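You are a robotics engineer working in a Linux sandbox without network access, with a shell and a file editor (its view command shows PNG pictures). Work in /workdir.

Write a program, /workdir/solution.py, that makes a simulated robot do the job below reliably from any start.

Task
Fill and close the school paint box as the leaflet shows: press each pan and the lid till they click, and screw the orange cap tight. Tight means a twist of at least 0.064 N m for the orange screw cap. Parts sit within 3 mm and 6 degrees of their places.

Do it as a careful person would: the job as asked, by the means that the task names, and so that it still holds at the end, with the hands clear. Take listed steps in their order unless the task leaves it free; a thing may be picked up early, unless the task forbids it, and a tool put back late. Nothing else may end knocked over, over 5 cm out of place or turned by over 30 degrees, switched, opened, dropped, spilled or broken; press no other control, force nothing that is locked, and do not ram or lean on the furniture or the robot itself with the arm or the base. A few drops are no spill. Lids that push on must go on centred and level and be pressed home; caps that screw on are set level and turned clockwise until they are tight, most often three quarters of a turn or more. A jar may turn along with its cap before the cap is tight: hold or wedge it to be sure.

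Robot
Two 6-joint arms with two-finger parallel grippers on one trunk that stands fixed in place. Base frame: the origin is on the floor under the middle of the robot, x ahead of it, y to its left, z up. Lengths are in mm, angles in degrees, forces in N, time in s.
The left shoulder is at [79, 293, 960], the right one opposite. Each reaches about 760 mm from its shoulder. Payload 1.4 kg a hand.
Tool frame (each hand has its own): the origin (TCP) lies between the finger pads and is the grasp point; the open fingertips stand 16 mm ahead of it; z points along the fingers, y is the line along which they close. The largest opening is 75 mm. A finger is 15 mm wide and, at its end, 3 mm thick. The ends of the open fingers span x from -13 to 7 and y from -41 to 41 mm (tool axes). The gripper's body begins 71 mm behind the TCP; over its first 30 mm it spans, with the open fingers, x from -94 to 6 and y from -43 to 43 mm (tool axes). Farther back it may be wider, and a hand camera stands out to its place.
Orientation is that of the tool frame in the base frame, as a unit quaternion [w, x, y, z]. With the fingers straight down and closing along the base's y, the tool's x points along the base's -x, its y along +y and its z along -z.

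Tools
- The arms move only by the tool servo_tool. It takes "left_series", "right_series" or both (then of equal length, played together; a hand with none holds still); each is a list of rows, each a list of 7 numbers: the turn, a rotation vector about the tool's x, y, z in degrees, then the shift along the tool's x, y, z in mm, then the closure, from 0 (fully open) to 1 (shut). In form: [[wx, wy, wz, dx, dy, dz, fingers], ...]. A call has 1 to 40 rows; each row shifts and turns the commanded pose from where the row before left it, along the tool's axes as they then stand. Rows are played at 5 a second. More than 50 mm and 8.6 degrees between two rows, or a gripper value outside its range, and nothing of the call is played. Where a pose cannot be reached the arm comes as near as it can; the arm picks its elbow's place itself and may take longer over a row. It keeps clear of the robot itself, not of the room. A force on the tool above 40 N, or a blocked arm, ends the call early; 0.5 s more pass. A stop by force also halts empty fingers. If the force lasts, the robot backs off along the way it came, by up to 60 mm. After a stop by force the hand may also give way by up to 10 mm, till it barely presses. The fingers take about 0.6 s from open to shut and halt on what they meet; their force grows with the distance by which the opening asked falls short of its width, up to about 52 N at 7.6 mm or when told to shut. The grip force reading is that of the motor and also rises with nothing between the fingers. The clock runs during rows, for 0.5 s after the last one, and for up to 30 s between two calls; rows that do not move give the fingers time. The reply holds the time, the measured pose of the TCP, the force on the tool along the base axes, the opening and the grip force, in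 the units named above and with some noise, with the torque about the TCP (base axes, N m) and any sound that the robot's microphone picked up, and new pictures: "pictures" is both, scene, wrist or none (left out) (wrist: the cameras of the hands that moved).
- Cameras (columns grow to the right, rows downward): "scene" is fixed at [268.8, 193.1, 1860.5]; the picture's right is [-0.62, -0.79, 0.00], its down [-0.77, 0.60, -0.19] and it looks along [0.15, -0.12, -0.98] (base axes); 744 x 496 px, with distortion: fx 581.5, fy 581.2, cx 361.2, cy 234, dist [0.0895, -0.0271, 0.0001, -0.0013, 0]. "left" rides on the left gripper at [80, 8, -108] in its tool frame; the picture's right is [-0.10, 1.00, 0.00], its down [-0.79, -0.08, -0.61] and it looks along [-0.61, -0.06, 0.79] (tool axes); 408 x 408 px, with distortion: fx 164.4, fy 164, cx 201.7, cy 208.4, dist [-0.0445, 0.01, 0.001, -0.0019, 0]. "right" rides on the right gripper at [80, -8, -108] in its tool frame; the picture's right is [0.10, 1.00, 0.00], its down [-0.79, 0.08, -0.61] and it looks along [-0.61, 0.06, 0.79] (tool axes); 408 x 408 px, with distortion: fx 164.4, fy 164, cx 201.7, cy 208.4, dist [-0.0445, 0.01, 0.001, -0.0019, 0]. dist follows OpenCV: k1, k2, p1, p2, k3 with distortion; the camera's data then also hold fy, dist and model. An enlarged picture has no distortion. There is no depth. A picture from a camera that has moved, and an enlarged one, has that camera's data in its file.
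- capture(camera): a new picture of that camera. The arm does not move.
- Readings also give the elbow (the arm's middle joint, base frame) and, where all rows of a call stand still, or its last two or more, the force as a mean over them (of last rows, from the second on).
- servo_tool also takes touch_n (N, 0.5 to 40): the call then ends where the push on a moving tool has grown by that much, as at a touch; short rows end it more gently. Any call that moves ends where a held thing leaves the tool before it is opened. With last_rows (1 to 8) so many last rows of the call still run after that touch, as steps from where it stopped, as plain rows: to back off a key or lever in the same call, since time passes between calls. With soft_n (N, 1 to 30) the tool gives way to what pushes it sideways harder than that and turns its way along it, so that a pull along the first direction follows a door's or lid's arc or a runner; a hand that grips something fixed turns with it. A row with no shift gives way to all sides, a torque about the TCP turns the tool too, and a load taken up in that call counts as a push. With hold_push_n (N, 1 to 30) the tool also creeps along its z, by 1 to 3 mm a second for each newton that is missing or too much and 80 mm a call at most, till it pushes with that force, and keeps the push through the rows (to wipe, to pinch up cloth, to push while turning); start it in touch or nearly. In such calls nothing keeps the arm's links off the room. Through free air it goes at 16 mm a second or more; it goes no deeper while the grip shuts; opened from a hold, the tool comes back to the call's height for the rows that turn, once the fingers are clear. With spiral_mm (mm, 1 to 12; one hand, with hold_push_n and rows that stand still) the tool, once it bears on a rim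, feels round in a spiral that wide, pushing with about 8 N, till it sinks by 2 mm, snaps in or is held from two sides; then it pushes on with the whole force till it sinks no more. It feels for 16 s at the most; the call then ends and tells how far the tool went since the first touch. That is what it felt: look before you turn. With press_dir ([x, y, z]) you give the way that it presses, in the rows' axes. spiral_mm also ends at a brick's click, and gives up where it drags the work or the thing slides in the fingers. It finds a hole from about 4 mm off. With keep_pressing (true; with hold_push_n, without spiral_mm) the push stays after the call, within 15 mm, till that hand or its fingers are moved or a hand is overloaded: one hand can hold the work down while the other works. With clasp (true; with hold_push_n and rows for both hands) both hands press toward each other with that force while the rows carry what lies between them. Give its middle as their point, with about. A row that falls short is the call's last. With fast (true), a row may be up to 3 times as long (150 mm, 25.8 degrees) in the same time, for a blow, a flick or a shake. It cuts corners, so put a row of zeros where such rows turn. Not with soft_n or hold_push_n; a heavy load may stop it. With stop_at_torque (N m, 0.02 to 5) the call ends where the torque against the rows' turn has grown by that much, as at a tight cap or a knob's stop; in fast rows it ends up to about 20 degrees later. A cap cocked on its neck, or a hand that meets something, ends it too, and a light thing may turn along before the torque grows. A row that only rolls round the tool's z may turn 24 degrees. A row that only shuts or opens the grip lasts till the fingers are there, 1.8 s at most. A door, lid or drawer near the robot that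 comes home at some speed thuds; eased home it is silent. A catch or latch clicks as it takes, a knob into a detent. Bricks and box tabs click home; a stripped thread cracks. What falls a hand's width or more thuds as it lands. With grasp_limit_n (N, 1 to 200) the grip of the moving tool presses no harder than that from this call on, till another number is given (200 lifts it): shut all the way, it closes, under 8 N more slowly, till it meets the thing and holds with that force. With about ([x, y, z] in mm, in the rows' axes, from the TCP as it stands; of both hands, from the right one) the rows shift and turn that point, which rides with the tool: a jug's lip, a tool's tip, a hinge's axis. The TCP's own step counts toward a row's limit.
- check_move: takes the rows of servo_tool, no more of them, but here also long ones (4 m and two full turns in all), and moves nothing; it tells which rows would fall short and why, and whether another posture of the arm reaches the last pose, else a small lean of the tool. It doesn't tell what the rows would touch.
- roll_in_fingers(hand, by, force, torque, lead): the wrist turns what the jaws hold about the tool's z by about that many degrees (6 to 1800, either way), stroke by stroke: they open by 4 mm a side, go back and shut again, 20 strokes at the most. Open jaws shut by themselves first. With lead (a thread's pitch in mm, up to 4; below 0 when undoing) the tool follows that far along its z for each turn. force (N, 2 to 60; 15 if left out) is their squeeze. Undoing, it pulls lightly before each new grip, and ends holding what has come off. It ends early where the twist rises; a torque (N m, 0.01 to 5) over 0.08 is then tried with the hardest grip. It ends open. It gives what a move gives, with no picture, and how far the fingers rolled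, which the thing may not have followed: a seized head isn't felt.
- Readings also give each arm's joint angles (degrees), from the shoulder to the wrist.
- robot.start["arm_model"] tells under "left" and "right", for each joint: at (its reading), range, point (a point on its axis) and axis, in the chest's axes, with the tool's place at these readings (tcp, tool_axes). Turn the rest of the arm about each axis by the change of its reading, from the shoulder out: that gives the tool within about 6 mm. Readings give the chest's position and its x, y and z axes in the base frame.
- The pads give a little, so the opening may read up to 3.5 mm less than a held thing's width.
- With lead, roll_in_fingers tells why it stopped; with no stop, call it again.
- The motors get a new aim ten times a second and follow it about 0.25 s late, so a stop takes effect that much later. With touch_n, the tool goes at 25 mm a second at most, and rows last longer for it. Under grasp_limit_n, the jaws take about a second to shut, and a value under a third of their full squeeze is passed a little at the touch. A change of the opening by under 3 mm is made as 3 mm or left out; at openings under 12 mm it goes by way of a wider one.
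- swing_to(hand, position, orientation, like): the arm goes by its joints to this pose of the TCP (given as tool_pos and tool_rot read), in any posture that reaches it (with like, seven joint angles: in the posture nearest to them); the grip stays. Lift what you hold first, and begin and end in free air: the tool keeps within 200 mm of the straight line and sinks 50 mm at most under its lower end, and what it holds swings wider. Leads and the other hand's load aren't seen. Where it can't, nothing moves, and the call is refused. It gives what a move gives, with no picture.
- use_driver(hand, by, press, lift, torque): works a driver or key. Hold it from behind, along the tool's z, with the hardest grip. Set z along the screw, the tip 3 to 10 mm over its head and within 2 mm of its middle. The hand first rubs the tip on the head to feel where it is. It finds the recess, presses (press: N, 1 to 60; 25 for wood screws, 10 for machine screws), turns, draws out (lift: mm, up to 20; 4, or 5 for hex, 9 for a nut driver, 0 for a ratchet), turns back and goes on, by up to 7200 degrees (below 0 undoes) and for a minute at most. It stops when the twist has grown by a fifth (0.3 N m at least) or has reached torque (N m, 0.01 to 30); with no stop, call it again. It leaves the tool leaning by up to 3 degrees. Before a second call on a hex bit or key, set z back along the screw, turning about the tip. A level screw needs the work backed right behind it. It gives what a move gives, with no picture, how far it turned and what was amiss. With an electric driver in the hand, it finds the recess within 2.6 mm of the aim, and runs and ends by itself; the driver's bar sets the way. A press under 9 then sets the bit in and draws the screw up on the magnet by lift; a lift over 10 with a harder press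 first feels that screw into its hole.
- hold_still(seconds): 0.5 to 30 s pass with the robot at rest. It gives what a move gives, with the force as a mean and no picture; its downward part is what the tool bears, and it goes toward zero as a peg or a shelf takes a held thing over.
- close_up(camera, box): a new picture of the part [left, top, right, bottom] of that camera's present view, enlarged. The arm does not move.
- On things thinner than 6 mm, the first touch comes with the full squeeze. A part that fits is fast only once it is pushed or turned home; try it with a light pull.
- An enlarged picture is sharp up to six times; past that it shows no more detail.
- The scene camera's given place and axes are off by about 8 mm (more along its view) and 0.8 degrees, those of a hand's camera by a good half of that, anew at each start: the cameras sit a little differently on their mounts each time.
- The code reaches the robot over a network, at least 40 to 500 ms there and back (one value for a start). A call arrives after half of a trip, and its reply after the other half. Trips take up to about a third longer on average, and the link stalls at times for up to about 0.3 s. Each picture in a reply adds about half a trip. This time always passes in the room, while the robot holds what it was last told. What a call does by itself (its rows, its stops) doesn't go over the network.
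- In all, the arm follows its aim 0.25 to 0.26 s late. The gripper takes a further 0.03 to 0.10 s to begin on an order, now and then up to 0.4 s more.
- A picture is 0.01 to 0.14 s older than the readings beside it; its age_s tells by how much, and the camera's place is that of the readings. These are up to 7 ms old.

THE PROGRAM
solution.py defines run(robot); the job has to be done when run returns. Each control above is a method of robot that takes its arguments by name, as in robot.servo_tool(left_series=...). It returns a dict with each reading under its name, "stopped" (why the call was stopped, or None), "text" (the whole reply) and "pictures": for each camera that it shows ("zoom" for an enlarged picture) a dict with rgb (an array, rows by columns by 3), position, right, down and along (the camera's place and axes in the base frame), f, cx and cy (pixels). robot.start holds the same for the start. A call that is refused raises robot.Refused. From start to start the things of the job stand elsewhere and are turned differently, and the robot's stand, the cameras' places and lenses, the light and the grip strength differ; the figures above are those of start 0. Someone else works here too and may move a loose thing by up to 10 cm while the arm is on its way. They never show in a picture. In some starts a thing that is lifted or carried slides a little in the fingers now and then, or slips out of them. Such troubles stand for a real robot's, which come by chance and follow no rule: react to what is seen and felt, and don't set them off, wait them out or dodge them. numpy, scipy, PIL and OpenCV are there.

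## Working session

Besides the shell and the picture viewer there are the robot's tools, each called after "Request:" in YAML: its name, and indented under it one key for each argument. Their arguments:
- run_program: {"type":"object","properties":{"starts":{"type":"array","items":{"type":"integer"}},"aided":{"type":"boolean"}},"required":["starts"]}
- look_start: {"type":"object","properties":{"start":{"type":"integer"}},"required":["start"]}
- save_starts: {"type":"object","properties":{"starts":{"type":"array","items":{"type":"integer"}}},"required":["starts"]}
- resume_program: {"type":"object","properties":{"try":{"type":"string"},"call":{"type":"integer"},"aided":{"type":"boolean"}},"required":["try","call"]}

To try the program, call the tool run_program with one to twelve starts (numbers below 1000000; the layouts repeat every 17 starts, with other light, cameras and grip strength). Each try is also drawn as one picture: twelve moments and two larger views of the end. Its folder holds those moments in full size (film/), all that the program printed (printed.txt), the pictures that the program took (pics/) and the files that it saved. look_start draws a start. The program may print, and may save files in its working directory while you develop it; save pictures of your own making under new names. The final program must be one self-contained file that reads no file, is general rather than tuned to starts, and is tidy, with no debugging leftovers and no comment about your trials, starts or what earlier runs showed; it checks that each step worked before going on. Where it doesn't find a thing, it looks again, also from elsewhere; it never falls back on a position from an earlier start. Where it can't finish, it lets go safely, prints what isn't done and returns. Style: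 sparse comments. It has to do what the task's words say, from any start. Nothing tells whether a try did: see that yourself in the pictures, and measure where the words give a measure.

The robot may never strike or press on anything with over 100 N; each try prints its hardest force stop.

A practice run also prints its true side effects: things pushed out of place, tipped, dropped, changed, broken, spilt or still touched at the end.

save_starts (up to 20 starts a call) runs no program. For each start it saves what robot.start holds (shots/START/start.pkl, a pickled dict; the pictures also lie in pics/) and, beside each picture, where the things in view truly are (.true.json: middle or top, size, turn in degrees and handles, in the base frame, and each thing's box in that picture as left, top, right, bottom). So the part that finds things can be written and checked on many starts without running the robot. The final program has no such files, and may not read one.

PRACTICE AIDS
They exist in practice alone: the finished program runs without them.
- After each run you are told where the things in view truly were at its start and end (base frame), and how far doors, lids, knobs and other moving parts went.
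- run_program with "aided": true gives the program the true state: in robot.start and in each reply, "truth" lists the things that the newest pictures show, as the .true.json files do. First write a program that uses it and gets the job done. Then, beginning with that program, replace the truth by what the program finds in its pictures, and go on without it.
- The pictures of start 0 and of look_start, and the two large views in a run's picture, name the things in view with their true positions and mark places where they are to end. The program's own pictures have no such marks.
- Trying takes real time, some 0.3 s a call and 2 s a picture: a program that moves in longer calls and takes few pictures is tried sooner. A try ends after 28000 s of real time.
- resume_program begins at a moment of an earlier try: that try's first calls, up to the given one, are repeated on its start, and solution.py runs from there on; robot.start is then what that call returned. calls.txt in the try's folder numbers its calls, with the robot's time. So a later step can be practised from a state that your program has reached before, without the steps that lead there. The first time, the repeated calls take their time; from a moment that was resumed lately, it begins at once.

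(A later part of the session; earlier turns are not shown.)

Request:
resume_program:
  try: "028_start82"
  call: 211

```text
start 82: the program ran to its end; ended at 335 s after 3 calls; force stops 0; side effects: paint case is still touched; picture: runs/029_start82/film.png
truly, at the start (base frame, mm): paint brush middle [500.0, 320.0, 764.0], turned -90.0 degrees; yellow dabber middle [442.0, 462.0, 758.0], turned -90.0 degrees; green eraser middle [442.0, 295.0, 759.0], turned -106.0 degrees; square water well middle [373.0, 383.0, 752.0], turned 103.0 degrees; white paint pan middle [671.0, -247.0, 759.0], turned -131.0 degrees; yellow paint pan middle [401.0, -217.0, 751.0], turned 169.0 degrees; orange paint pan middle [396.0, -275.0, 751.0], turned -139.0 degrees; red paint pan middle [628.0, -373.0, 759.0], turned 90.0 degrees; pink paint pan middle [537.0, -281.0, 759.0], turned 58.0 degrees; purple paint pan middle [389.0, -343.0, 747.0], turned 70.0 degrees; blue paint pan middle [619.0, -270.0, 759.0], turned 34.0 degrees; teal paint pan middle [649.0, -194.0, 759.0], turned -152.0 degrees; green paint pan middle [542.0, -139.0, 759.0], turned 92.0 degrees; brown paint pan middle [580.0, -386.0, 754.0], turned 161.0 degrees; grey paint pan middle [593.0, -156.0, 759.0], turned -169.0 degrees; black paint pan middle [462.0, -255.0, 759.0], turned -118.0 degrees
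truly, at the end (base frame, mm): paint brush middle [500.0, 320.0, 764.0], turned -90.0 degrees; yellow dabber middle [442.0, 462.0, 758.0], turned -90.0 degrees; green eraser middle [442.0, 295.0, 759.0], turned -106.0 degrees; square water well middle [373.0, 383.0, 752.0], turned 103.0 degrees; yellow paint pan middle [401.0, -217.0, 751.0], turned 169.0 degrees; orange paint pan middle [396.0, -275.0, 751.0], turned -139.0 degrees; red paint pan middle [628.0, -373.0, 759.0], turned 90.0 degrees; pink paint pan middle [537.0, -281.0, 759.0], turned 58.0 degrees; purple paint pan middle [389.0, -343.0, 747.0], turned 70.0 degrees; blue paint pan middle [619.0, -270.0, 759.0], turned 34.0 degrees; teal paint pan middle [649.0, -194.0, 759.0], turned -152.0 degrees; green paint pan middle [542.0, -139.0, 759.0], turned 92.0 degrees; brown paint pan middle [580.0, -387.0, 754.0], turned 161.0 degrees; grey paint pan middle [593.0, -156.0, 759.0], turned -169.0 degrees; black paint pan middle [462.0, -255.0, 759.0], turned -118.0 degrees; orange screw cap middle [431.0, 151.0, 757.0], turned 127.0 degrees
, 0.3]
left_mean force: [-0.52, 0.34, 0.23]
left_moment: [-0.02, 0.04, 0.01]
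left_gripper_width: 31.9
left_gripper_force: 0.1
left_joint angles: [18.8, 68.9, 0.0, 42.1, 43.1, 98.2, 15.3]
left_elbow: [312.0, 214.0, 1055.3]
left hand out of reach, approached as far as the arm can: row 1 (row 1: the arm can't take that pose from this posture; short by 0.0 mm and 3.0 degrees)
right_tool_pos: [221.0, -515.4, 930.9]
right_tool_rot: [0.095, 0.419, 0.9, -0.068]
right_wrist_force: [0.6, -1.0, 0.5]
right_mean force: [0.04, -0.22, -0.08]
right_moment: [0.0, 0.05, -0.05]
right_gripper_width: 75.0
right_gripper_force: 0.1
right_joint angles: [-51.6, -2.4, 0.0, 117.4, 51.7, 92.0, -2.0]
right_elbow: [66.0, -307.0, 1224.0]
left joints allow a turn about the tool's z of: [130.0, -100.0]
chest position: [-0.0, 0.3, 960.0]
chest axes: [[1.0, 0.0, 0.0], [0.0, 1.0, 0.0], [0.0, 0.0, 1.0]]
time: 333.8
left_tool_pos: [615.8, 124.2, 787.9]
left_tool_rot: [0.233, 0.013, 0.972, 0.002]
left_wrist_force: [2.1, -0.2, 0.7]
left_mean force: [1.41, -0.29, 0.45]
left_moment: [-0.02, 0.04, -0.04]
left_gripper_width: 31.9
left_gripper_force: 0.1
left_joint angles: [18.8, 68.9, 0.0, 42.1, 43.1, 98.2, 15.3]
left_elbow: [312.0, 214.0, 1055.3]
right_tool_pos: [221.0, -515.4, 930.9]
right_tool_rot: [0.095, 0.419, 0.9, -0.068]
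right_wrist_force: [0.0, -0.6, 0.6]
right_mean force: [0.51, 0.06, -0.04]
right_moment: [-0.01, 0.04, -0.03]
right_gripper_width: 75.0
right_gripper_force: 0.1
right_joint angles: [-51.6, -2.4, 0.0, 117.4, 51.7, 92.0, -2.0]
right_elbow: [66.0, -307.0, 1224.0]
left joints allow a turn about the tool's z of: [130.0, -100.0]
chest position: [-0.0, 0.3, 960.0]
chest axes: [[1.0, 0.0, 0.0], [0.0, 1.0, 0.0], [0.0, 0.0, 1.0]]
time: 334.8
left_tool_pos: [597.3, 125.7, 789.0]
left_tool_rot: [0.235, 0.013, 0.972, 0.0]
left_wrist_force: [6.7, -1.7, -0.2]
left_moment: [0.05, 0.07, -0.02]
left_gripper_width: 31.9
left_gripper_force: 0.1
left_joint angles: [19.2, 61.8, 0.0, 56.0, 36.2, 98.3, 15.8]
left_elbow: [299.0, 216.9, 1085.1]
right_tool_pos: [221.0, -515.4, 930.9]
right_tool_rot: [0.095, 0.419, 0.9, -0.068]
right_wrist_force: [0.2, -0.8, -0.4]
right_moment: [0.0, 0.0, 0.02]
right_gripper_width: 75.0
right_gripper_force: 0.1
right_joint angles: [-51.6, -2.4, 0.0, 117.4, 51.7, 92.0, -2.0]
right_elbow: [66.0, -307.0, 1224.0]
left joints allow a turn about the tool's z of: [130.0, -100.0]
chest position: [-0.0, 0.3, 960.0]
chest axes: [[1.0, 0.0, 0.0], [0.0, 1.0, 0.0], [0.0, 0.0, 1.0]]
```

```bash
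cd /workdir && grep -a 'Vm' runs/029_start82/printed.txt; head -22 runs/029_start82/printed.txt | cut -c1-200; grep -rah "out of reach" runs/*/printed.txt runs/*/trace.txt | cut -c1-400 | sed 's/^.*\(out of reach\)/\1/' | sort | uniq -c | sort -rn | head -20
```

```text
['VmPeak:\t  112968 kB\n', 'VmSize:\t  111056 kB\n', 'VmLck:\t       0 kB\n', 'VmPin:\t       0 kB\n', 'VmHWM:\t   32224 kB\n', 'VmRSS:\t   32224 kB\n', 'VmData:\t   51148 kB\n', 'VmStk:\t     132 kB\n', 'VmExe:\t       4 kB\n', 'VmLib:\t   42456 kB\n', 'VmPTE:\t     164 kB\n', 'VmSwap:\t       0 kB\n']
time: 331.3
left_tool_pos: [614.2, 123.3, 786.5]
left_tool_rot: [0.233, 0.013, 0.972, 0.001]
left_wrist_force: [-8.1, 2.9, 3.7]
left_moment: [-0.02, -0.02, -0.03]
left_gripper_width: 21.0
left_gripper_force: 34.0
left_joint angles: [18.9, 68.6, 0.0, 43.0, 42.7, 98.2, 15.5]
left_elbow: [312.0, 214.0, 1056.1]
right_tool_pos: [221.1, -515.4, 930.9]
right_tool_rot: [0.095, 0.419, 0.9, -0.068]
right_wrist_force: [1.0, 0.3, 0.1]
right_moment: [0.02, 0.01, -0.03]
right_gripper_width: 75.0
right_gripper_force: 0.1
right_joint angles: [-51.6, -2.4, 0.0, 117.4, 51.7, 92.0, -2.0]
right_elbow: [66.0, -307.0, 1224.0]
left joints allow a turn about the tool's z of: [130.0, -100.0]
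chest position: [-0.0, 0.3, 960.0]
chest axes: [[1.0, 0.0, 0.0], [0.0, 1.0, 0.0], [0.0, 0.0, 1.0]]
['VmPeak:\t  112968 kB\n', 'VmSize:\t  111056 kB\n', 'VmLck:\t       0 kB\n', 'VmPin:\t       0 kB\n', 'VmHWM:\t   32224 kB\n', 'VmRSS:\t   32224 kB\n', 'VmData:\t   51148 kB\n', 'VmStk:\t     132 kB\
time: 332.8
      6 out of reach ['play', 'follow', 'travel', 'take']
      4 out of reach, approached as far as the arm can: row 25 (row 25: the arm would meet the robot's body;"]
      4 out of reach, approached as far as the arm can: row 1 (row 1: the arm can't take that pose from this", 'stops so far: 2']
      4 out of reach, approached as far as the arm can: row 1 (row 1: the arm can't take that pose from this", 'stops so far: 1']
      4 out of reach follow dip feel_in
      3 out of reach, approached as far as the arm can: row 3 (row 3: the arm would meet the robot's body; "]
      3 out of reach, approached as far as the arm can: row 2 (row 2: joint 4 at its end (1 is at the should', 'stops so far: 4, the hardest at 45 N']
      3 out of reach follow travel go_and_see
      2 out of reach, approached as far as the arm can: row 8 (row 8: the arm would meet the robot's body; s"]
      2 out of reach, approached as far as the arm can: row 5 (row 5: the arm would meet the robot's body; s"]
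      2 out of reach, approached as far as the arm can: row 24 (row 24: the arm would meet the robot's body;"]
      2 out of reach, approached as far as the arm can: row 2 (row 2: the arm would meet the robot's body; "]
      2 out of reach, approached as far as the arm can: row 15 (row 15: the arm would meet the robot's body"]
      2 out of reach, approached as far as the arm can: row 1 (row 1: the arm would meet the robot's body; s"]
      2 out of reach, approached as far as the arm can: row 1 (row 1: the arm would meet the robot's body; s", 'stops so far: 1, the hardest at 48 N']
      2 out of reach, approached as far as the arm can: row 1 (row 1: the arm would meet the robot's body; s", 'stops so far: 1, the hardest at 40 N']
      2 out of reach, approached as far as the arm can: row 1 (row 1: the arm can't take that pose from this"]
      2 out of reach, approached as far as the arm can: row 1 (row 1: the arm can't take that pose from thi", 'stops so far: 2']
      2 out of reach, approached as far as the arm can: row 1 (row 1: joint 4 at its end (1 is at the should', 'stops so far: 4, the hardest at 45 N']
      2 out of reach follow slide take
```

Request:
run_program:
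  starts: [68,69,70,71,72,92,78,96,80,81,99,83]
  aided: true

```text
start 68: the program ran to its end; ended at 1747 s after 1342 calls; force stops 0; side effects: none; picture: runs/030_start68/film.png
truly, at the start (base frame, mm): paint brush middle [500.0, 370.0, 764.0], turned -90.0 degrees; yellow dabber middle [498.0, 531.0, 753.0], turned 6.0 degrees; green eraser middle [430.0, 461.0, 759.0], turned 41.0 degrees; square water well middle [433.0, 316.0, 764.0], turned 68.0 degrees; white paint pan middle [392.0, -104.0, 747.0], turned 85.0 degrees; yellow paint pan middle [427.0, -224.0, 759.0], turned -144.0 degrees; orange paint pan middle [610.0, -287.0, 759.0], turned 130.0 degrees; red paint pan middle [669.0, -146.0, 759.0], turned -32.0 degrees; pink paint pan middle [513.0, -235.0, 759.0], turned -23.0 degrees; purple paint pan middle [559.0, -308.0, 759.0], turned 111.0 degrees; blue paint pan middle [392.0, -311.0, 747.0], turned -42.0 degrees; teal paint pan middle [678.0, -258.0, 759.0], turned 148.0 degrees; green paint pan middle [524.0, -110.0, 759.0], turned 35.0 degrees; brown paint pan middle [608.0, -107.0, 759.0], turned 25.0 degrees; grey paint pan middle [393.0, -156.0, 751.0], turned 162.0 degrees; black paint pan middle [575.0, -202.0, 759.0], turned 94.0 degrees
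truly, at the end (base frame, mm): paint brush middle [523.0, 118.0, 768.0], turned -90.0 degrees; yellow dabber middle [566.0, 4.0, 765.0], turned 90.0 degrees; green eraser middle [525.0, 2.0, 763.0], turned 89.0 degrees; square water well middle [614.0, 3.0, 768.0], turned 0.0 degrees; white paint pan middle [619.0, 187.0, 764.0], turned 89.0 degrees; yellow paint pan middle [619.0, 159.0, 764.0], turned -91.0 degrees; orange paint pan middle [618.0, 131.0, 764.0], turned 90.0 degrees; red paint pan middle [618.0, 103.0, 764.0], turned -90.0 degrees; pink paint pan middle [618.0, 75.0, 764.0], turned 90.0 degrees; purple paint pan middle [618.0, 47.0, 764.0], turned 91.0 degrees; blue paint pan middle [563.0, 187.0, 764.0], turned -90.0 degrees; teal paint pan middle [563.0, 159.0, 764.0], turned -90.0 degrees; green paint pan middle [562.0, 131.0, 764.0], turned 90.0 degrees; brown paint pan middle [562.0, 103.0, 764.0], turned 90.0 degrees; grey paint pan middle [562.0, 75.0, 764.0], turned -90.0 degrees; black paint pan middle [562.0, 47.0, 764.0], turned 91.0 degrees
[1541] SETBACK dabber the part is not where it was take transfer fit_in
done 18 cpu 284 clicks 13 mem [486, 486]

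start 69: the simulator could not run this start; take another

start 70: the program ran to its end; ended at 3433 s after 2306 calls; force stops 1, the hardest at 56 N; side effects: none; picture: runs/030_start70/film.png
truly, at the start (base frame, mm): paint brush middle [500.0, 320.0, 764.0], turned -90.0 degrees; yellow dabber middle [499.0, 447.0, 761.0], turned 114.0 degrees; green eraser middle [424.0, 358.0, 759.0], turned 86.0 degrees; square water well middle [444.0, 259.0, 764.0], turned -54.0 degrees; white paint pan middle [565.0, -373.0, 759.0], turned -141.0 degrees; yellow paint pan middle [671.0, -213.0, 759.0], turned -154.0 degrees; orange paint pan middle [649.0, -387.0, 754.0], turned 2.0 degrees; red paint pan middle [648.0, -145.0, 759.0], turned -33.0 degrees; pink paint pan middle [670.0, -323.0, 759.0], turned -52.0 degrees; purple paint pan middle [438.0, -254.0, 759.0], turned -29.0 degrees; blue paint pan middle [441.0, -172.0, 759.0], turned -18.0 degrees; teal paint pan middle [579.0, -294.0, 759.0], turned 16.0 degrees; green paint pan middle [391.0, -308.0, 747.0], turned -121.0 degrees; brown paint pan middle [506.0, -224.0, 759.0], turned -131.0 degrees; grey paint pan middle [388.0, -211.0, 747.0], turned 32.0 degrees; black paint pan middle [449.0, -382.0, 756.0], turned -42.0 degrees
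truly, at the end (base frame, mm): paint brush middle [523.0, 69.0, 768.0], turned -90.0 degrees; yellow dabber middle [566.0, -46.0, 765.0], turned 90.0 degrees; green eraser middle [524.0, -48.0, 763.0], turned 90.0 degrees; square water well middle [610.0, -22.0, 781.0], turned -4.0 degrees; white paint pan middle [617.0, 137.0, 764.0], turned -91.0 degrees; yellow paint pan middle [617.0, 109.0, 764.0], turned -90.0 degrees; orange paint pan middle [617.0, 81.0, 764.0], turned 90.0 degrees; red paint pan middle [617.0, 53.0, 764.0], turned -90.0 degrees; pink paint pan middle [618.0, 25.0, 764.0], turned -90.0 degrees; blue paint pan middle [562.0, 137.0, 764.0], turned 89.0 degrees; teal paint pan middle [561.0, 109.0, 764.0], turned 90.0 degrees; green paint pan middle [561.0, 81.0, 764.0], turned -91.0 degrees; brown paint pan middle [561.0, 53.0, 764.0], turned -90.0 degrees; grey paint pan middle [562.0, 25.0, 764.0], turned 90.0 degrees; black paint pan middle [562.0, -3.0, 764.0], turned 90.0 degrees; orange screw cap middle [610.0, -26.0, 790.0], turned -147.0 degrees
Stopped: no hand can take the lid to its place. Not done: lid
[415]  poke yellow pan
[514]   !! left ['follow', 'let_go', 'release'] ['heard: pop', 'stops so far: 2']
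[519]  poke orange pan
[801]  inserted pink pan False [  56.5 -342.6   -4.6   -0.1    0.    38. ]
[832] SETBACK pink pan the part is not where it was take transfer fit_in
[878]   !! right ['follow', 'slide', 'take'] ['right hand out of reach, approached as far as the arm can: row 
[880]   !! right ['follow', 'settle', 'take'] ['stops so far: 5, the hardest at 56 N', 'stopped in row 2 (righ
[880] SETBACK pink pan stopped in row 2 (right hand): the force on the tool passed  follow settle take
done 17 cpu 375 clicks 12 mem [546, 532]

start 71: the program ran to its end; ended at 1053 s after 825 calls; force stops 0; side effects: none; picture: runs/030_start71/film.png
truly, at the start (base frame, mm): paint brush middle [501.0, 270.0, 764.0], turned -90.0 degrees; yellow dabber middle [402.0, 292.0, 754.0], turned 103.0 degrees; green eraser middle [483.0, 423.0, 754.0], turned 96.0 degrees; square water well middle [696.0, 47.0, 764.0], turned -44.0 degrees; white paint pan middle [582.0, -188.0, 759.0], turned -104.0 degrees; yellow paint pan middle [559.0, -279.0, 759.0], turned -170.0 degrees; orange paint pan middle [643.0, -386.0, 759.0], turned -88.0 degrees; red paint pan middle [429.0, -197.0, 759.0], turned 27.0 degrees; pink paint pan middle [399.0, -323.0, 747.0], turned -151.0 degrees; purple paint pan middle [630.0, -214.0, 759.0], turned -34.0 degrees; blue paint pan middle [630.0, -285.0, 759.0], turned 158.0 degrees; teal paint pan middle [681.0, -312.0, 759.0], turned -117.0 degrees; green paint pan middle [476.0, -227.0, 759.0], turned -96.0 degrees; brown paint pan middle [519.0, -266.0, 759.0], turned 7.0 degrees; grey paint pan middle [423.0, -376.0, 759.0], turned -166.0 degrees; black paint pan middle [525.0, -189.0, 759.0], turned -91.0 degrees
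truly, at the end (base frame, mm): paint brush middle [501.0, 270.0, 764.0], turned -90.0 degrees; yellow dabber middle [401.0, 292.0, 754.0], turned 103.0 degrees; green eraser middle [483.0, 424.0, 754.0], turned 95.0 degrees; square water well middle [708.0, 52.0, 762.0], turned -56.0 degrees; white paint pan middle [618.0, 87.0, 764.0], turned -90.0 degrees; yellow paint pan middle [618.0, 59.0, 764.0], turned -90.0 degrees; orange paint pan middle [618.0, 31.0, 764.0], turned -90.0 degrees; red paint pan middle [619.0, 3.0, 764.0], turned 90.0 degrees; pink paint pan middle [619.0, -25.0, 764.0], turned -89.0 degrees; purple paint pan middle [619.0, -53.0, 764.0], turned -89.0 degrees; blue paint pan middle [562.0, 87.0, 763.0], turned 90.0 degrees; teal paint pan middle [562.0, 59.0, 764.0], turned -90.0 degrees; green paint pan middle [562.0, 31.0, 764.0], turned -90.0 degrees; brown paint pan middle [563.0, 3.0, 764.0], turned 91.0 degrees; grey paint pan middle [563.0, -25.0, 764.0], turned -90.0 degrees; black paint pan middle [563.0, -53.0, 764.0], turned -90.0 degrees
Stopped: no hand can take the well to its place. Not done: water well, cap, brush, eraser, dabber, lid
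[506]   !! right ['grip', 'let_go', 'release'] ["right hand out of reach, approached as far as the arm can: ro
[558]   !! right ['grip', 'let_go', 'release'] ["right hand out of reach, approached as far as the arm can: ro
[725]   !! left ['follow', 'let_go', 'release'] ['heard: pop', 'stops so far: 5']
[738] SETBACK teal pan the part is not where it was take transfer fit_in
[838]   !! right ['grip', 'let_go', 'release'] ["right hand out of reach, approached as far as the arm can: ro
[1000] SETBACK water well the part is not where it was take transfer fit_in
[1030] SETBACK water well the fingers missed the part transfer fit_in carry_out
done 12 cpu 74 clicks 12 mem [404, 353]

start 72: the program ran to its end; ended at 2512 s after 1451 calls; force stops 0; side effects: none; picture: runs/030_start72/film.png
truly, at the start (base frame, mm): paint brush middle [401.0, 270.0, 764.0], turned -90.0 degrees; yellow dabber middle [397.0, 429.0, 753.0], turned 159.0 degrees; green eraser middle [463.0, 205.0, 759.0], turned 124.0 degrees; square water well middle [259.0, 213.0, 752.0], turned 169.0 degrees; white paint pan middle [331.0, -279.0, 759.0], turned -14.0 degrees; yellow paint pan middle [377.0, -282.0, 759.0], turned 40.0 degrees; orange paint pan middle [487.0, -336.0, 759.0], turned 138.0 degrees; red paint pan middle [511.0, -268.0, 759.0], turned 135.0 degrees; pink paint pan middle [288.0, -410.0, 747.0], turned 122.0 degrees; purple paint pan middle [366.0, -189.0, 759.0], turned -70.0 degrees; blue paint pan middle [489.0, -203.0, 759.0], turned 13.0 degrees; teal paint pan middle [468.0, -423.0, 759.0], turned 149.0 degrees; green paint pan middle [312.0, -363.0, 756.0], turned 101.0 degrees; brown paint pan middle [561.0, -424.0, 759.0], turned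 75.0 degrees; grey paint pan middle [421.0, -202.0, 759.0], turned 12.0 degrees; black paint pan middle [303.0, -192.0, 747.0], turned 162.0 degrees
truly, at the end (base frame, mm): paint brush middle [422.0, 17.0, 768.0], turned -90.0 degrees; yellow dabber middle [466.0, -96.0, 765.0], turned 90.0 degrees; green eraser middle [425.0, -98.0, 763.0], turned 90.0 degrees; square water well middle [514.0, -97.0, 768.0], turned 0.0 degrees; white paint pan middle [518.0, 87.0, 764.0], turned 90.0 degrees; yellow paint pan middle [518.0, 59.0, 764.0], turned 90.0 degrees; orange paint pan middle [518.0, 31.0, 764.0], turned 90.0 degrees; red paint pan middle [518.0, 3.0, 764.0], turned 90.0 degrees; pink paint pan middle [518.0, -25.0, 764.0], turned 90.0 degrees; purple paint pan middle [518.0, -53.0, 764.0], turned -90.0 degrees; blue paint pan middle [462.0, 87.0, 764.0], turned 90.0 degrees; teal paint pan middle [462.0, 59.0, 764.0], turned -90.0 degrees; green paint pan middle [462.0, 31.0, 764.0], turned -90.0 degrees; brown paint pan middle [462.0, 3.0, 764.0], turned 91.0 degrees; grey paint pan middle [462.0, -25.0, 764.0], turned 89.0 degrees; black paint pan middle [462.0, -53.0, 764.0], turned -91.0 degrees
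[1376]  inserted water well False [-149.8  103.3    1.   -32.6 -102.4  112.4]
[2144]   !! left ['follow', 'travel', 'bring'] ['stopped in row 5 (left hand): the held thing left the tool; t
[2144] SETBACK lid stopped in row 5 (left hand): the held thing left the tool;  follow travel bring
[2425]  inserted lid False [103.9 304.4  -7.4   0.6  -0.4  79.1]
done 18 cpu 289 clicks 13 mem [523, 523]

start 92: the program ran to its end; ended at 2019 s after 1379 calls; force stops 0; side effects: none; picture: runs/030_start92/film.png
truly, at the start (base frame, mm): paint brush middle [451.0, 370.0, 764.0], turned -90.0 degrees; yellow dabber middle [532.0, 274.0, 761.0], turned -117.0 degrees; green eraser middle [391.0, 500.0, 759.0], turned -128.0 degrees; square water well middle [350.0, 266.0, 758.0], turned -166.0 degrees; white paint pan middle [397.0, -348.0, 751.0], turned 41.0 degrees; yellow paint pan middle [462.0, -272.0, 759.0], turned 178.0 degrees; orange paint pan middle [388.0, -120.0, 759.0], turned 100.0 degrees; red paint pan middle [546.0, -108.0, 759.0], turned 151.0 degrees; pink paint pan middle [483.0, -214.0, 759.0], turned -147.0 degrees; purple paint pan middle [594.0, -209.0, 759.0], turned -84.0 degrees; blue paint pan middle [466.0, -125.0, 759.0], turned -108.0 degrees; teal paint pan middle [564.0, -255.0, 759.0], turned -122.0 degrees; green paint pan middle [542.0, -200.0, 759.0], turned 62.0 degrees; brown paint pan middle [510.0, -308.0, 759.0], turned 109.0 degrees; grey paint pan middle [374.0, -210.0, 759.0], turned 47.0 degrees; black paint pan middle [340.0, -264.0, 747.0], turned 33.0 degrees
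truly, at the end (base frame, mm): paint brush middle [474.0, 118.0, 768.0], turned -90.0 degrees; yellow dabber middle [518.0, 2.0, 765.0], turned -90.0 degrees; green eraser middle [475.0, 2.0, 763.0], turned -90.0 degrees; square water well middle [566.0, 3.0, 768.0], turned -179.0 degrees; white paint pan middle [569.0, 187.0, 764.0], turned -90.0 degrees; yellow paint pan middle [569.0, 159.0, 764.0], turned -90.0 degrees; orange paint pan middle [569.0, 131.0, 764.0], turned 89.0 degrees; red paint pan middle [569.0, 103.0, 764.0], turned -90.0 degrees; pink paint pan middle [569.0, 75.0, 764.0], turned -90.0 degrees; purple paint pan middle [569.0, 47.0, 764.0], turned -90.0 degrees; blue paint pan middle [513.0, 187.0, 764.0], turned -91.0 degrees; teal paint pan middle [513.0, 159.0, 764.0], turned 90.0 degrees; green paint pan middle [513.0, 131.0, 764.0], turned 90.0 degrees; brown paint pan middle [513.0, 103.0, 764.0], turned -90.0 degrees; grey paint pan middle [513.0, 75.0, 764.0], turned 90.0 degrees; black paint pan middle [513.0, 47.0, 764.0], turned 90.0 degrees
[300] SETBACK white pan the part is not where it was take transfer fit_in
[622]  poke pink pan
[748]  poke blue pan
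[767] SETBACK blue pan the part does not click fit_in carry_out run
[779]  poke blue pan
done 18 cpu 277 clicks 13 mem [500, 500]

start 78: the program ran to its end; ended at 1408 s after 1055 calls; force stops 0; side effects: none; picture: runs/030_start78/film.png
truly, at the start (base frame, mm): paint brush middle [451.0, 420.0, 764.0], turned -90.0 degrees; yellow dabber middle [362.0, 543.0, 758.0], turned 168.0 degrees; green eraser middle [365.0, 409.0, 758.0], turned 151.0 degrees; square water well middle [388.0, 119.0, 764.0], turned -129.0 degrees; white paint pan middle [498.0, -270.0, 759.0], turned 94.0 degrees; yellow paint pan middle [559.0, -135.0, 759.0], turned -111.0 degrees; orange paint pan middle [631.0, -55.0, 759.0], turned 60.0 degrees; red paint pan middle [347.0, -156.0, 747.0], turned 95.0 degrees; pink paint pan middle [590.0, -260.0, 759.0], turned 93.0 degrees; purple paint pan middle [602.0, -177.0, 759.0], turned 91.0 degrees; blue paint pan middle [348.0, -35.0, 747.0], turned -131.0 degrees; teal paint pan middle [556.0, -190.0, 759.0], turned 17.0 degrees; green paint pan middle [458.0, -39.0, 759.0], turned -41.0 degrees; brown paint pan middle [528.0, -60.0, 759.0], turned 54.0 degrees; grey paint pan middle [477.0, -196.0, 759.0], turned 57.0 degrees; black paint pan middle [371.0, -218.0, 759.0], turned 151.0 degrees
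truly, at the end (base frame, mm): paint brush middle [451.0, 420.0, 764.0], turned -90.0 degrees; yellow dabber middle [362.0, 543.0, 758.0], turned 169.0 degrees; green eraser middle [364.0, 409.0, 757.0], turned 152.0 degrees; square water well middle [388.0, 119.0, 764.0], turned -129.0 degrees; white paint pan middle [569.0, 235.0, 764.0], turned 90.0 degrees; yellow paint pan middle [569.0, 207.0, 764.0], turned 91.0 degrees; orange paint pan middle [569.0, 179.0, 764.0], turned -90.0 degrees; red paint pan middle [569.0, 151.0, 764.0], turned -90.0 degrees; pink paint pan middle [568.0, 124.0, 763.0], turned 90.0 degrees; purple paint pan middle [602.0, -177.0, 759.0], turned 91.0 degrees; blue paint pan middle [348.0, -35.0, 747.0], turned -131.0 degrees; teal paint pan middle [556.0, -190.0, 759.0], turned 17.0 degrees; green paint pan middle [395.0, 32.0, 759.0], turned -44.0 degrees; brown paint pan middle [528.0, -60.0, 759.0], turned 53.0 degrees; grey paint pan middle [477.0, -196.0, 759.0], turned 57.0 degrees; black paint pan middle [371.0, -218.0, 759.0], turned 151.0 degrees
Stopped: the pink pan does not go in. Not done: pink pan, purple pan, blue pan, teal pan, green pan, brown pan, grey pan, black pan, water well, cap, brush, eraser, dabber, lid
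[542] replan
[552] SETBACK red pan the part is not where it was take transfer fit_in
[614] SETBACK red pan the part is not where it was take transfer fit_in
[881] SETBACK pink pan the part is not where it was take transfer fit_in
[1009]  poke pink pan
[1028] SETBACK pink pan the part does not click fit_in carry_out run
[1049]  poke pink pan
[1067] SETBACK pink pan the part does not click fit_in carry_out run
done 4 cpu 277 clicks 4 mem [266, 210]

start 96: the program ran to its end; ended at 2925 s after 2176 calls; force stops 0; side effects: none; picture: runs/030_start96/film.png
truly, at the start (base frame, mm): paint brush middle [501.0, 370.0, 764.0], turned -90.0 degrees; yellow dabber middle [412.0, 444.0, 758.0], turned -16.0 degrees; green eraser middle [426.0, 326.0, 759.0], turned -139.0 degrees; square water well middle [471.0, 257.0, 764.0], turned -72.0 degrees; white paint pan middle [668.0, -365.0, 747.0], turned -91.0 degrees; yellow paint pan middle [508.0, -217.0, 759.0], turned -42.0 degrees; orange paint pan middle [508.0, -292.0, 759.0], turned 4.0 degrees; red paint pan middle [410.0, -154.0, 754.0], turned 90.0 degrees; pink paint pan middle [652.0, -228.0, 759.0], turned 76.0 degrees; purple paint pan middle [506.0, -122.0, 759.0], turned 2.0 degrees; blue paint pan middle [557.0, -102.0, 759.0], turned 92.0 degrees; teal paint pan middle [398.0, -307.0, 751.0], turned 135.0 degrees; green paint pan middle [394.0, -103.0, 747.0], turned -97.0 degrees; brown paint pan middle [602.0, -140.0, 759.0], turned -177.0 degrees; grey paint pan middle [586.0, -240.0, 759.0], turned 62.0 degrees; black paint pan middle [427.0, -232.0, 759.0], turned 135.0 degrees
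truly, at the end (base frame, mm): paint brush middle [524.0, 116.0, 768.0], turned -90.0 degrees; yellow dabber middle [566.0, 5.0, 768.0], turned -90.0 degrees; green eraser middle [526.0, 2.0, 763.0], turned -90.0 degrees; square water well middle [612.0, -123.0, 769.0], turned -7.0 degrees; white paint pan middle [619.0, 186.0, 764.0], turned 89.0 degrees; yellow paint pan middle [619.0, 158.0, 764.0], turned 90.0 degrees; orange paint pan middle [619.0, 130.0, 764.0], turned -90.0 degrees; red paint pan middle [619.0, 102.0, 764.0], turned -90.0 degrees; pink paint pan middle [618.0, 74.0, 764.0], turned 90.0 degrees; purple paint pan middle [618.0, 46.0, 764.0], turned -90.0 degrees; blue paint pan middle [563.0, 186.0, 764.0], turned 90.0 degrees; teal paint pan middle [563.0, 158.0, 764.0], turned 90.0 degrees; green paint pan middle [563.0, 130.0, 764.0], turned -91.0 degrees; brown paint pan middle [563.0, 102.0, 764.0], turned -90.0 degrees; grey paint pan middle [562.0, 74.0, 764.0], turned 90.0 degrees; black paint pan middle [562.0, 46.0, 764.0], turned 90.0 degrees
Stopped: not found: lid. Not done: lid
[849]  inserted purple pan False [-169.3 -210.9   -4.    -0.5    0.3  -75. ]
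[1589]  inserted water well False [-152.7  252.1   -3.6   -0.4    0.3   11. ]
[2114] SETBACK eraser the part may not be in its place transfer fit_in carry_out
[2179] SETBACK dabber the part may not be in its place transfer fit_in carry_out
[2305]   !! left ['follow', 'travel', 'bring'] ['stops so far: 2', 'stopped in row 10 (left hand): the arm was
[2305] SETBACK lid stopped in row 10 (left hand): the arm was blocked; the comm follow travel bring
[2320] SETBACK lid the part is far off its place line_up insert transfer
[2418]  poke lid
done 17 cpu 385 clicks 12 mem [545, 528]

start 80: the program ran to its end; ended at 2021 s after 1500 calls; force stops 0; side effects: none; picture: runs/030_start80/film.png
truly, at the start (base frame, mm): paint brush middle [500.0, 370.0, 764.0], turned -90.0 degrees; yellow dabber middle [483.0, 525.0, 755.0], turned 109.0 degrees; green eraser middle [449.0, 440.0, 759.0], turned 68.0 degrees; square water well middle [353.0, 21.0, 757.0], turned -25.0 degrees; white paint pan middle [651.0, -183.0, 759.0], turned 86.0 degrees; yellow paint pan middle [387.0, -288.0, 747.0], turned -123.0 degrees; orange paint pan middle [458.0, -85.0, 759.0], turned 105.0 degrees; red paint pan middle [390.0, -91.0, 747.0], turned 0.0 degrees; pink paint pan middle [498.0, -230.0, 759.0], turned -38.0 degrees; purple paint pan middle [557.0, -180.0, 759.0], turned -153.0 degrees; blue paint pan middle [533.0, -115.0, 759.0], turned 4.0 degrees; teal paint pan middle [594.0, -293.0, 759.0], turned -26.0 degrees; green paint pan middle [431.0, -226.0, 759.0], turned 180.0 degrees; brown paint pan middle [622.0, -114.0, 759.0], turned -123.0 degrees; grey paint pan middle [482.0, -171.0, 759.0], turned 29.0 degrees; black paint pan middle [664.0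, -282.0, 759.0], turned -31.0 degrees
truly, at the end (base frame, mm): paint brush middle [524.0, 118.0, 768.0], turned -90.0 degrees; yellow dabber middle [568.0, 2.0, 765.0], turned -90.0 degrees; green eraser middle [525.0, 2.0, 763.0], turned 90.0 degrees; square water well middle [616.0, 3.0, 768.0], turned -89.0 degrees; white paint pan middle [618.0, 187.0, 764.0], turned 90.0 degrees; yellow paint pan middle [618.0, 159.0, 764.0], turned -90.0 degrees; orange paint pan middle [618.0, 131.0, 764.0], turned 89.0 degrees; red paint pan middle [618.0, 103.0, 764.0], turned 90.0 degrees; pink paint pan middle [619.0, 75.0, 764.0], turned -90.0 degrees; purple paint pan middle [619.0, 47.0, 764.0], turned -90.0 degrees; blue paint pan middle [562.0, 187.0, 764.0], turned 90.0 degrees; teal paint pan middle [562.0, 159.0, 764.0], turned 90.0 degrees; green paint pan middle [562.0, 131.0, 764.0], turned -90.0 degrees; brown paint pan middle [562.0, 103.0, 764.0], turned 90.0 degrees; grey paint pan middle [563.0, 75.0, 764.0], turned -90.0 degrees; black paint pan middle [563.0, 47.0, 764.0], turned -90.0 degrees
[1263] SETBACK water well the part may not be in its place transfer fit_in carry_out
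[1864] SETBACK dabber the part may not be in its place transfer fit_in carry_out
done 18 cpu 296 clicks 13 mem [503, 503]

start 81: the program ran to its end; ended at 1981 s after 1173 calls; force stops 0; side effects: none; picture: runs/030_start81/film.png
truly, at the start (base frame, mm): paint brush middle [451.0, 220.0, 764.0], turned -90.0 degrees; yellow dabber middle [372.0, 340.0, 761.0], turned 51.0 degrees; green eraser middle [378.0, 155.0, 759.0], turned 143.0 degrees; square water well middle [641.0, 42.0, 764.0], turned -110.0 degrees; white paint pan middle [384.0, -327.0, 759.0], turned -155.0 degrees; yellow paint pan middle [342.0, -251.0, 747.0], turned -60.0 degrees; orange paint pan middle [598.0, -277.0, 759.0], turned -150.0 degrees; red paint pan middle [501.0, -456.0, 759.0], turned -155.0 degrees; pink paint pan middle [589.0, -486.0, 755.0], turned 12.0 degrees; purple paint pan middle [350.0, -452.0, 747.0], turned -87.0 degrees; blue paint pan middle [545.0, -377.0, 759.0], turned 18.0 degrees; teal paint pan middle [597.0, -342.0, 759.0], turned -130.0 degrees; green paint pan middle [584.0, -433.0, 759.0], turned -55.0 degrees; brown paint pan middle [451.0, -238.0, 759.0], turned -137.0 degrees; grey paint pan middle [379.0, -382.0, 759.0], turned 179.0 degrees; black paint pan middle [484.0, -371.0, 759.0], turned -172.0 degrees
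truly, at the end (base frame, mm): paint brush middle [472.0, -31.0, 768.0], turned -90.0 degrees; yellow dabber middle [516.0, -148.0, 765.0], turned 90.0 degrees; green eraser middle [474.0, -149.0, 763.0], turned 90.0 degrees; square water well middle [564.0, -149.0, 768.0], turned 91.0 degrees; white paint pan middle [568.0, 35.0, 764.0], turned -90.0 degrees; yellow paint pan middle [568.0, 7.0, 764.0], turned -90.0 degrees; orange paint pan middle [568.0, -21.0, 764.0], turned -91.0 degrees; red paint pan middle [568.0, -49.0, 764.0], turned -90.0 degrees; pink paint pan middle [568.0, -77.0, 764.0], turned 90.0 degrees; purple paint pan middle [568.0, -105.0, 764.0], turned -90.0 degrees; blue paint pan middle [512.0, 36.0, 764.0], turned 90.0 degrees; teal paint pan middle [512.0, 8.0, 764.0], turned -90.0 degrees; green paint pan middle [512.0, -20.0, 764.0], turned 90.0 degrees; brown paint pan middle [512.0, -48.0, 764.0], turned -90.0 degrees; grey paint pan middle [512.0, -76.0, 764.0], turned -90.0 degrees; black paint pan middle [512.0, -104.0, 764.0], turned -90.0 degrees
[328]   !! right ['follow', 'let_go', 'release'] ['heard: pop', 'stops so far: 2']
[333]  poke white pan
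[449] SETBACK orange pan the part is not where it was take transfer fit_in
[514]  poke orange pan
done 18 cpu 267 clicks 13 mem [505, 505]

start 99: the program ran to its end; ended at 2706 s after 1463 calls; force stops 1, the hardest at 40 N; side effects: none; picture: runs/030_start99/film.png
truly, at the start (base frame, mm): paint brush middle [501.0, 320.0, 764.0], turned -90.0 degrees; yellow dabber middle [442.0, 462.0, 758.0], turned -90.0 degrees; green eraser middle [442.0, 295.0, 759.0], turned -106.0 degrees; square water well middle [373.0, 383.0, 752.0], turned 103.0 degrees; white paint pan middle [671.0, -247.0, 759.0], turned -131.0 degrees; yellow paint pan middle [401.0, -217.0, 751.0], turned 169.0 degrees; orange paint pan middle [396.0, -275.0, 751.0], turned -139.0 degrees; red paint pan middle [628.0, -373.0, 759.0], turned 90.0 degrees; pink paint pan middle [537.0, -281.0, 759.0], turned 58.0 degrees; purple paint pan middle [389.0, -343.0, 747.0], turned 70.0 degrees; blue paint pan middle [619.0, -270.0, 759.0], turned 34.0 degrees; teal paint pan middle [649.0, -194.0, 759.0], turned -152.0 degrees; green paint pan middle [542.0, -139.0, 759.0], turned 92.0 degrees; brown paint pan middle [579.0, -387.0, 754.0], turned 161.0 degrees; grey paint pan middle [593.0, -156.0, 759.0], turned -170.0 degrees; black paint pan middle [462.0, -255.0, 759.0], turned -118.0 degrees
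truly, at the end (base frame, mm): paint brush middle [522.0, 68.0, 768.0], turned -90.0 degrees; yellow dabber middle [566.0, -48.0, 765.0], turned 90.0 degrees; green eraser middle [524.0, -48.0, 763.0], turned -90.0 degrees; square water well middle [615.0, -47.0, 768.0], turned 180.0 degrees; white paint pan middle [617.0, 136.0, 764.0], turned -91.0 degrees; yellow paint pan middle [617.0, 108.0, 764.0], turned -91.0 degrees; orange paint pan middle [617.0, 80.0, 764.0], turned 90.0 degrees; red paint pan middle [617.0, 52.0, 764.0], turned 90.0 degrees; pink paint pan middle [617.0, 24.0, 764.0], turned 91.0 degrees; purple paint pan middle [617.0, -4.0, 764.0], turned 90.0 degrees; blue paint pan middle [561.0, 137.0, 764.0], turned 90.0 degrees; teal paint pan middle [561.0, 109.0, 764.0], turned -90.0 degrees; green paint pan middle [561.0, 81.0, 764.0], turned 90.0 degrees; brown paint pan middle [561.0, 53.0, 764.0], turned -90.0 degrees; grey paint pan middle [561.0, 25.0, 764.0], turned -90.0 degrees; black paint pan middle [561.0, -3.0, 764.0], turned -90.0 degrees
[394] SETBACK white pan the part is not where it was take transfer fit_in
[470]   !! left ['follow', 'dip', 'line_up'] ['stops so far: 1, the hardest at 40 N', 'stopped in row 7 (left 
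[470] SETBACK white pan stopped in row 7 (left hand): the force on the tool passed i follow dip line_up
[2693]   !! left ['grip', 'let_go', 'release'] ["left hand out of reach, approached as far as the arm can: row
done 18 cpu 284 clicks 13 mem [503, 503]

start 83: the program ran to its end; ended at 1593 s after 1049 calls; force stops 0; side effects: none; picture: runs/030_start83/film.png
truly, at the start (base frame, mm): paint brush middle [351.0, 270.0, 764.0], turned -90.0 degrees; yellow dabber middle [292.0, 376.0, 761.0], turned -177.0 degrees; green eraser middle [273.0, 166.0, 759.0], turned 13.0 degrees; square water well middle [272.0, 107.0, 764.0], turned 38.0 degrees; white paint pan middle [260.0, -408.0, 755.0], turned 72.0 degrees; yellow paint pan middle [363.0, -329.0, 759.0], turned -36.0 degrees; orange paint pan middle [521.0, -237.0, 759.0], turned 8.0 degrees; red paint pan middle [362.0, -273.0, 759.0], turned 171.0 degrees; pink paint pan middle [491.0, -424.0, 759.0], turned -113.0 degrees; purple paint pan middle [344.0, -396.0, 759.0], turned -18.0 degrees; blue paint pan middle [474.0, -252.0, 759.0], turned 79.0 degrees; teal paint pan middle [530.0, -319.0, 759.0], turned 28.0 degrees; green paint pan middle [278.0, -274.0, 759.0], turned 97.0 degrees; brown paint pan middle [454.0, -187.0, 759.0], turned 53.0 degrees; grey paint pan middle [455.0, -369.0, 759.0], turned -30.0 degrees; black paint pan middle [254.0, -349.0, 747.0], turned -11.0 degrees
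truly, at the end (base frame, mm): paint brush middle [373.0, 19.0, 768.0], turned -90.0 degrees; yellow dabber middle [417.0, -98.0, 765.0], turned 90.0 degrees; green eraser middle [375.0, -97.0, 763.0], turned -91.0 degrees; square water well middle [465.0, -98.0, 768.0], turned 91.0 degrees; white paint pan middle [469.0, 86.0, 764.0], turned -90.0 degrees; yellow paint pan middle [469.0, 58.0, 764.0], turned 90.0 degrees; orange paint pan middle [469.0, 30.0, 764.0], turned 90.0 degrees; red paint pan middle [469.0, 2.0, 764.0], turned -91.0 degrees; pink paint pan middle [468.0, -26.0, 764.0], turned -90.0 degrees; purple paint pan middle [468.0, -54.0, 764.0], turned 90.0 degrees; blue paint pan middle [413.0, 87.0, 764.0], turned 89.0 degrees; teal paint pan middle [413.0, 59.0, 764.0], turned 90.0 degrees; green paint pan middle [413.0, 31.0, 764.0], turned 90.0 degrees; brown paint pan middle [413.0, 3.0, 764.0], turned 90.0 degrees; grey paint pan middle [412.0, -25.0, 764.0], turned 90.0 degrees; black paint pan middle [412.0, -53.0, 764.0], turned 89.0 degrees

done 18 cpu 258 clicks 13 mem [485, 485]
```

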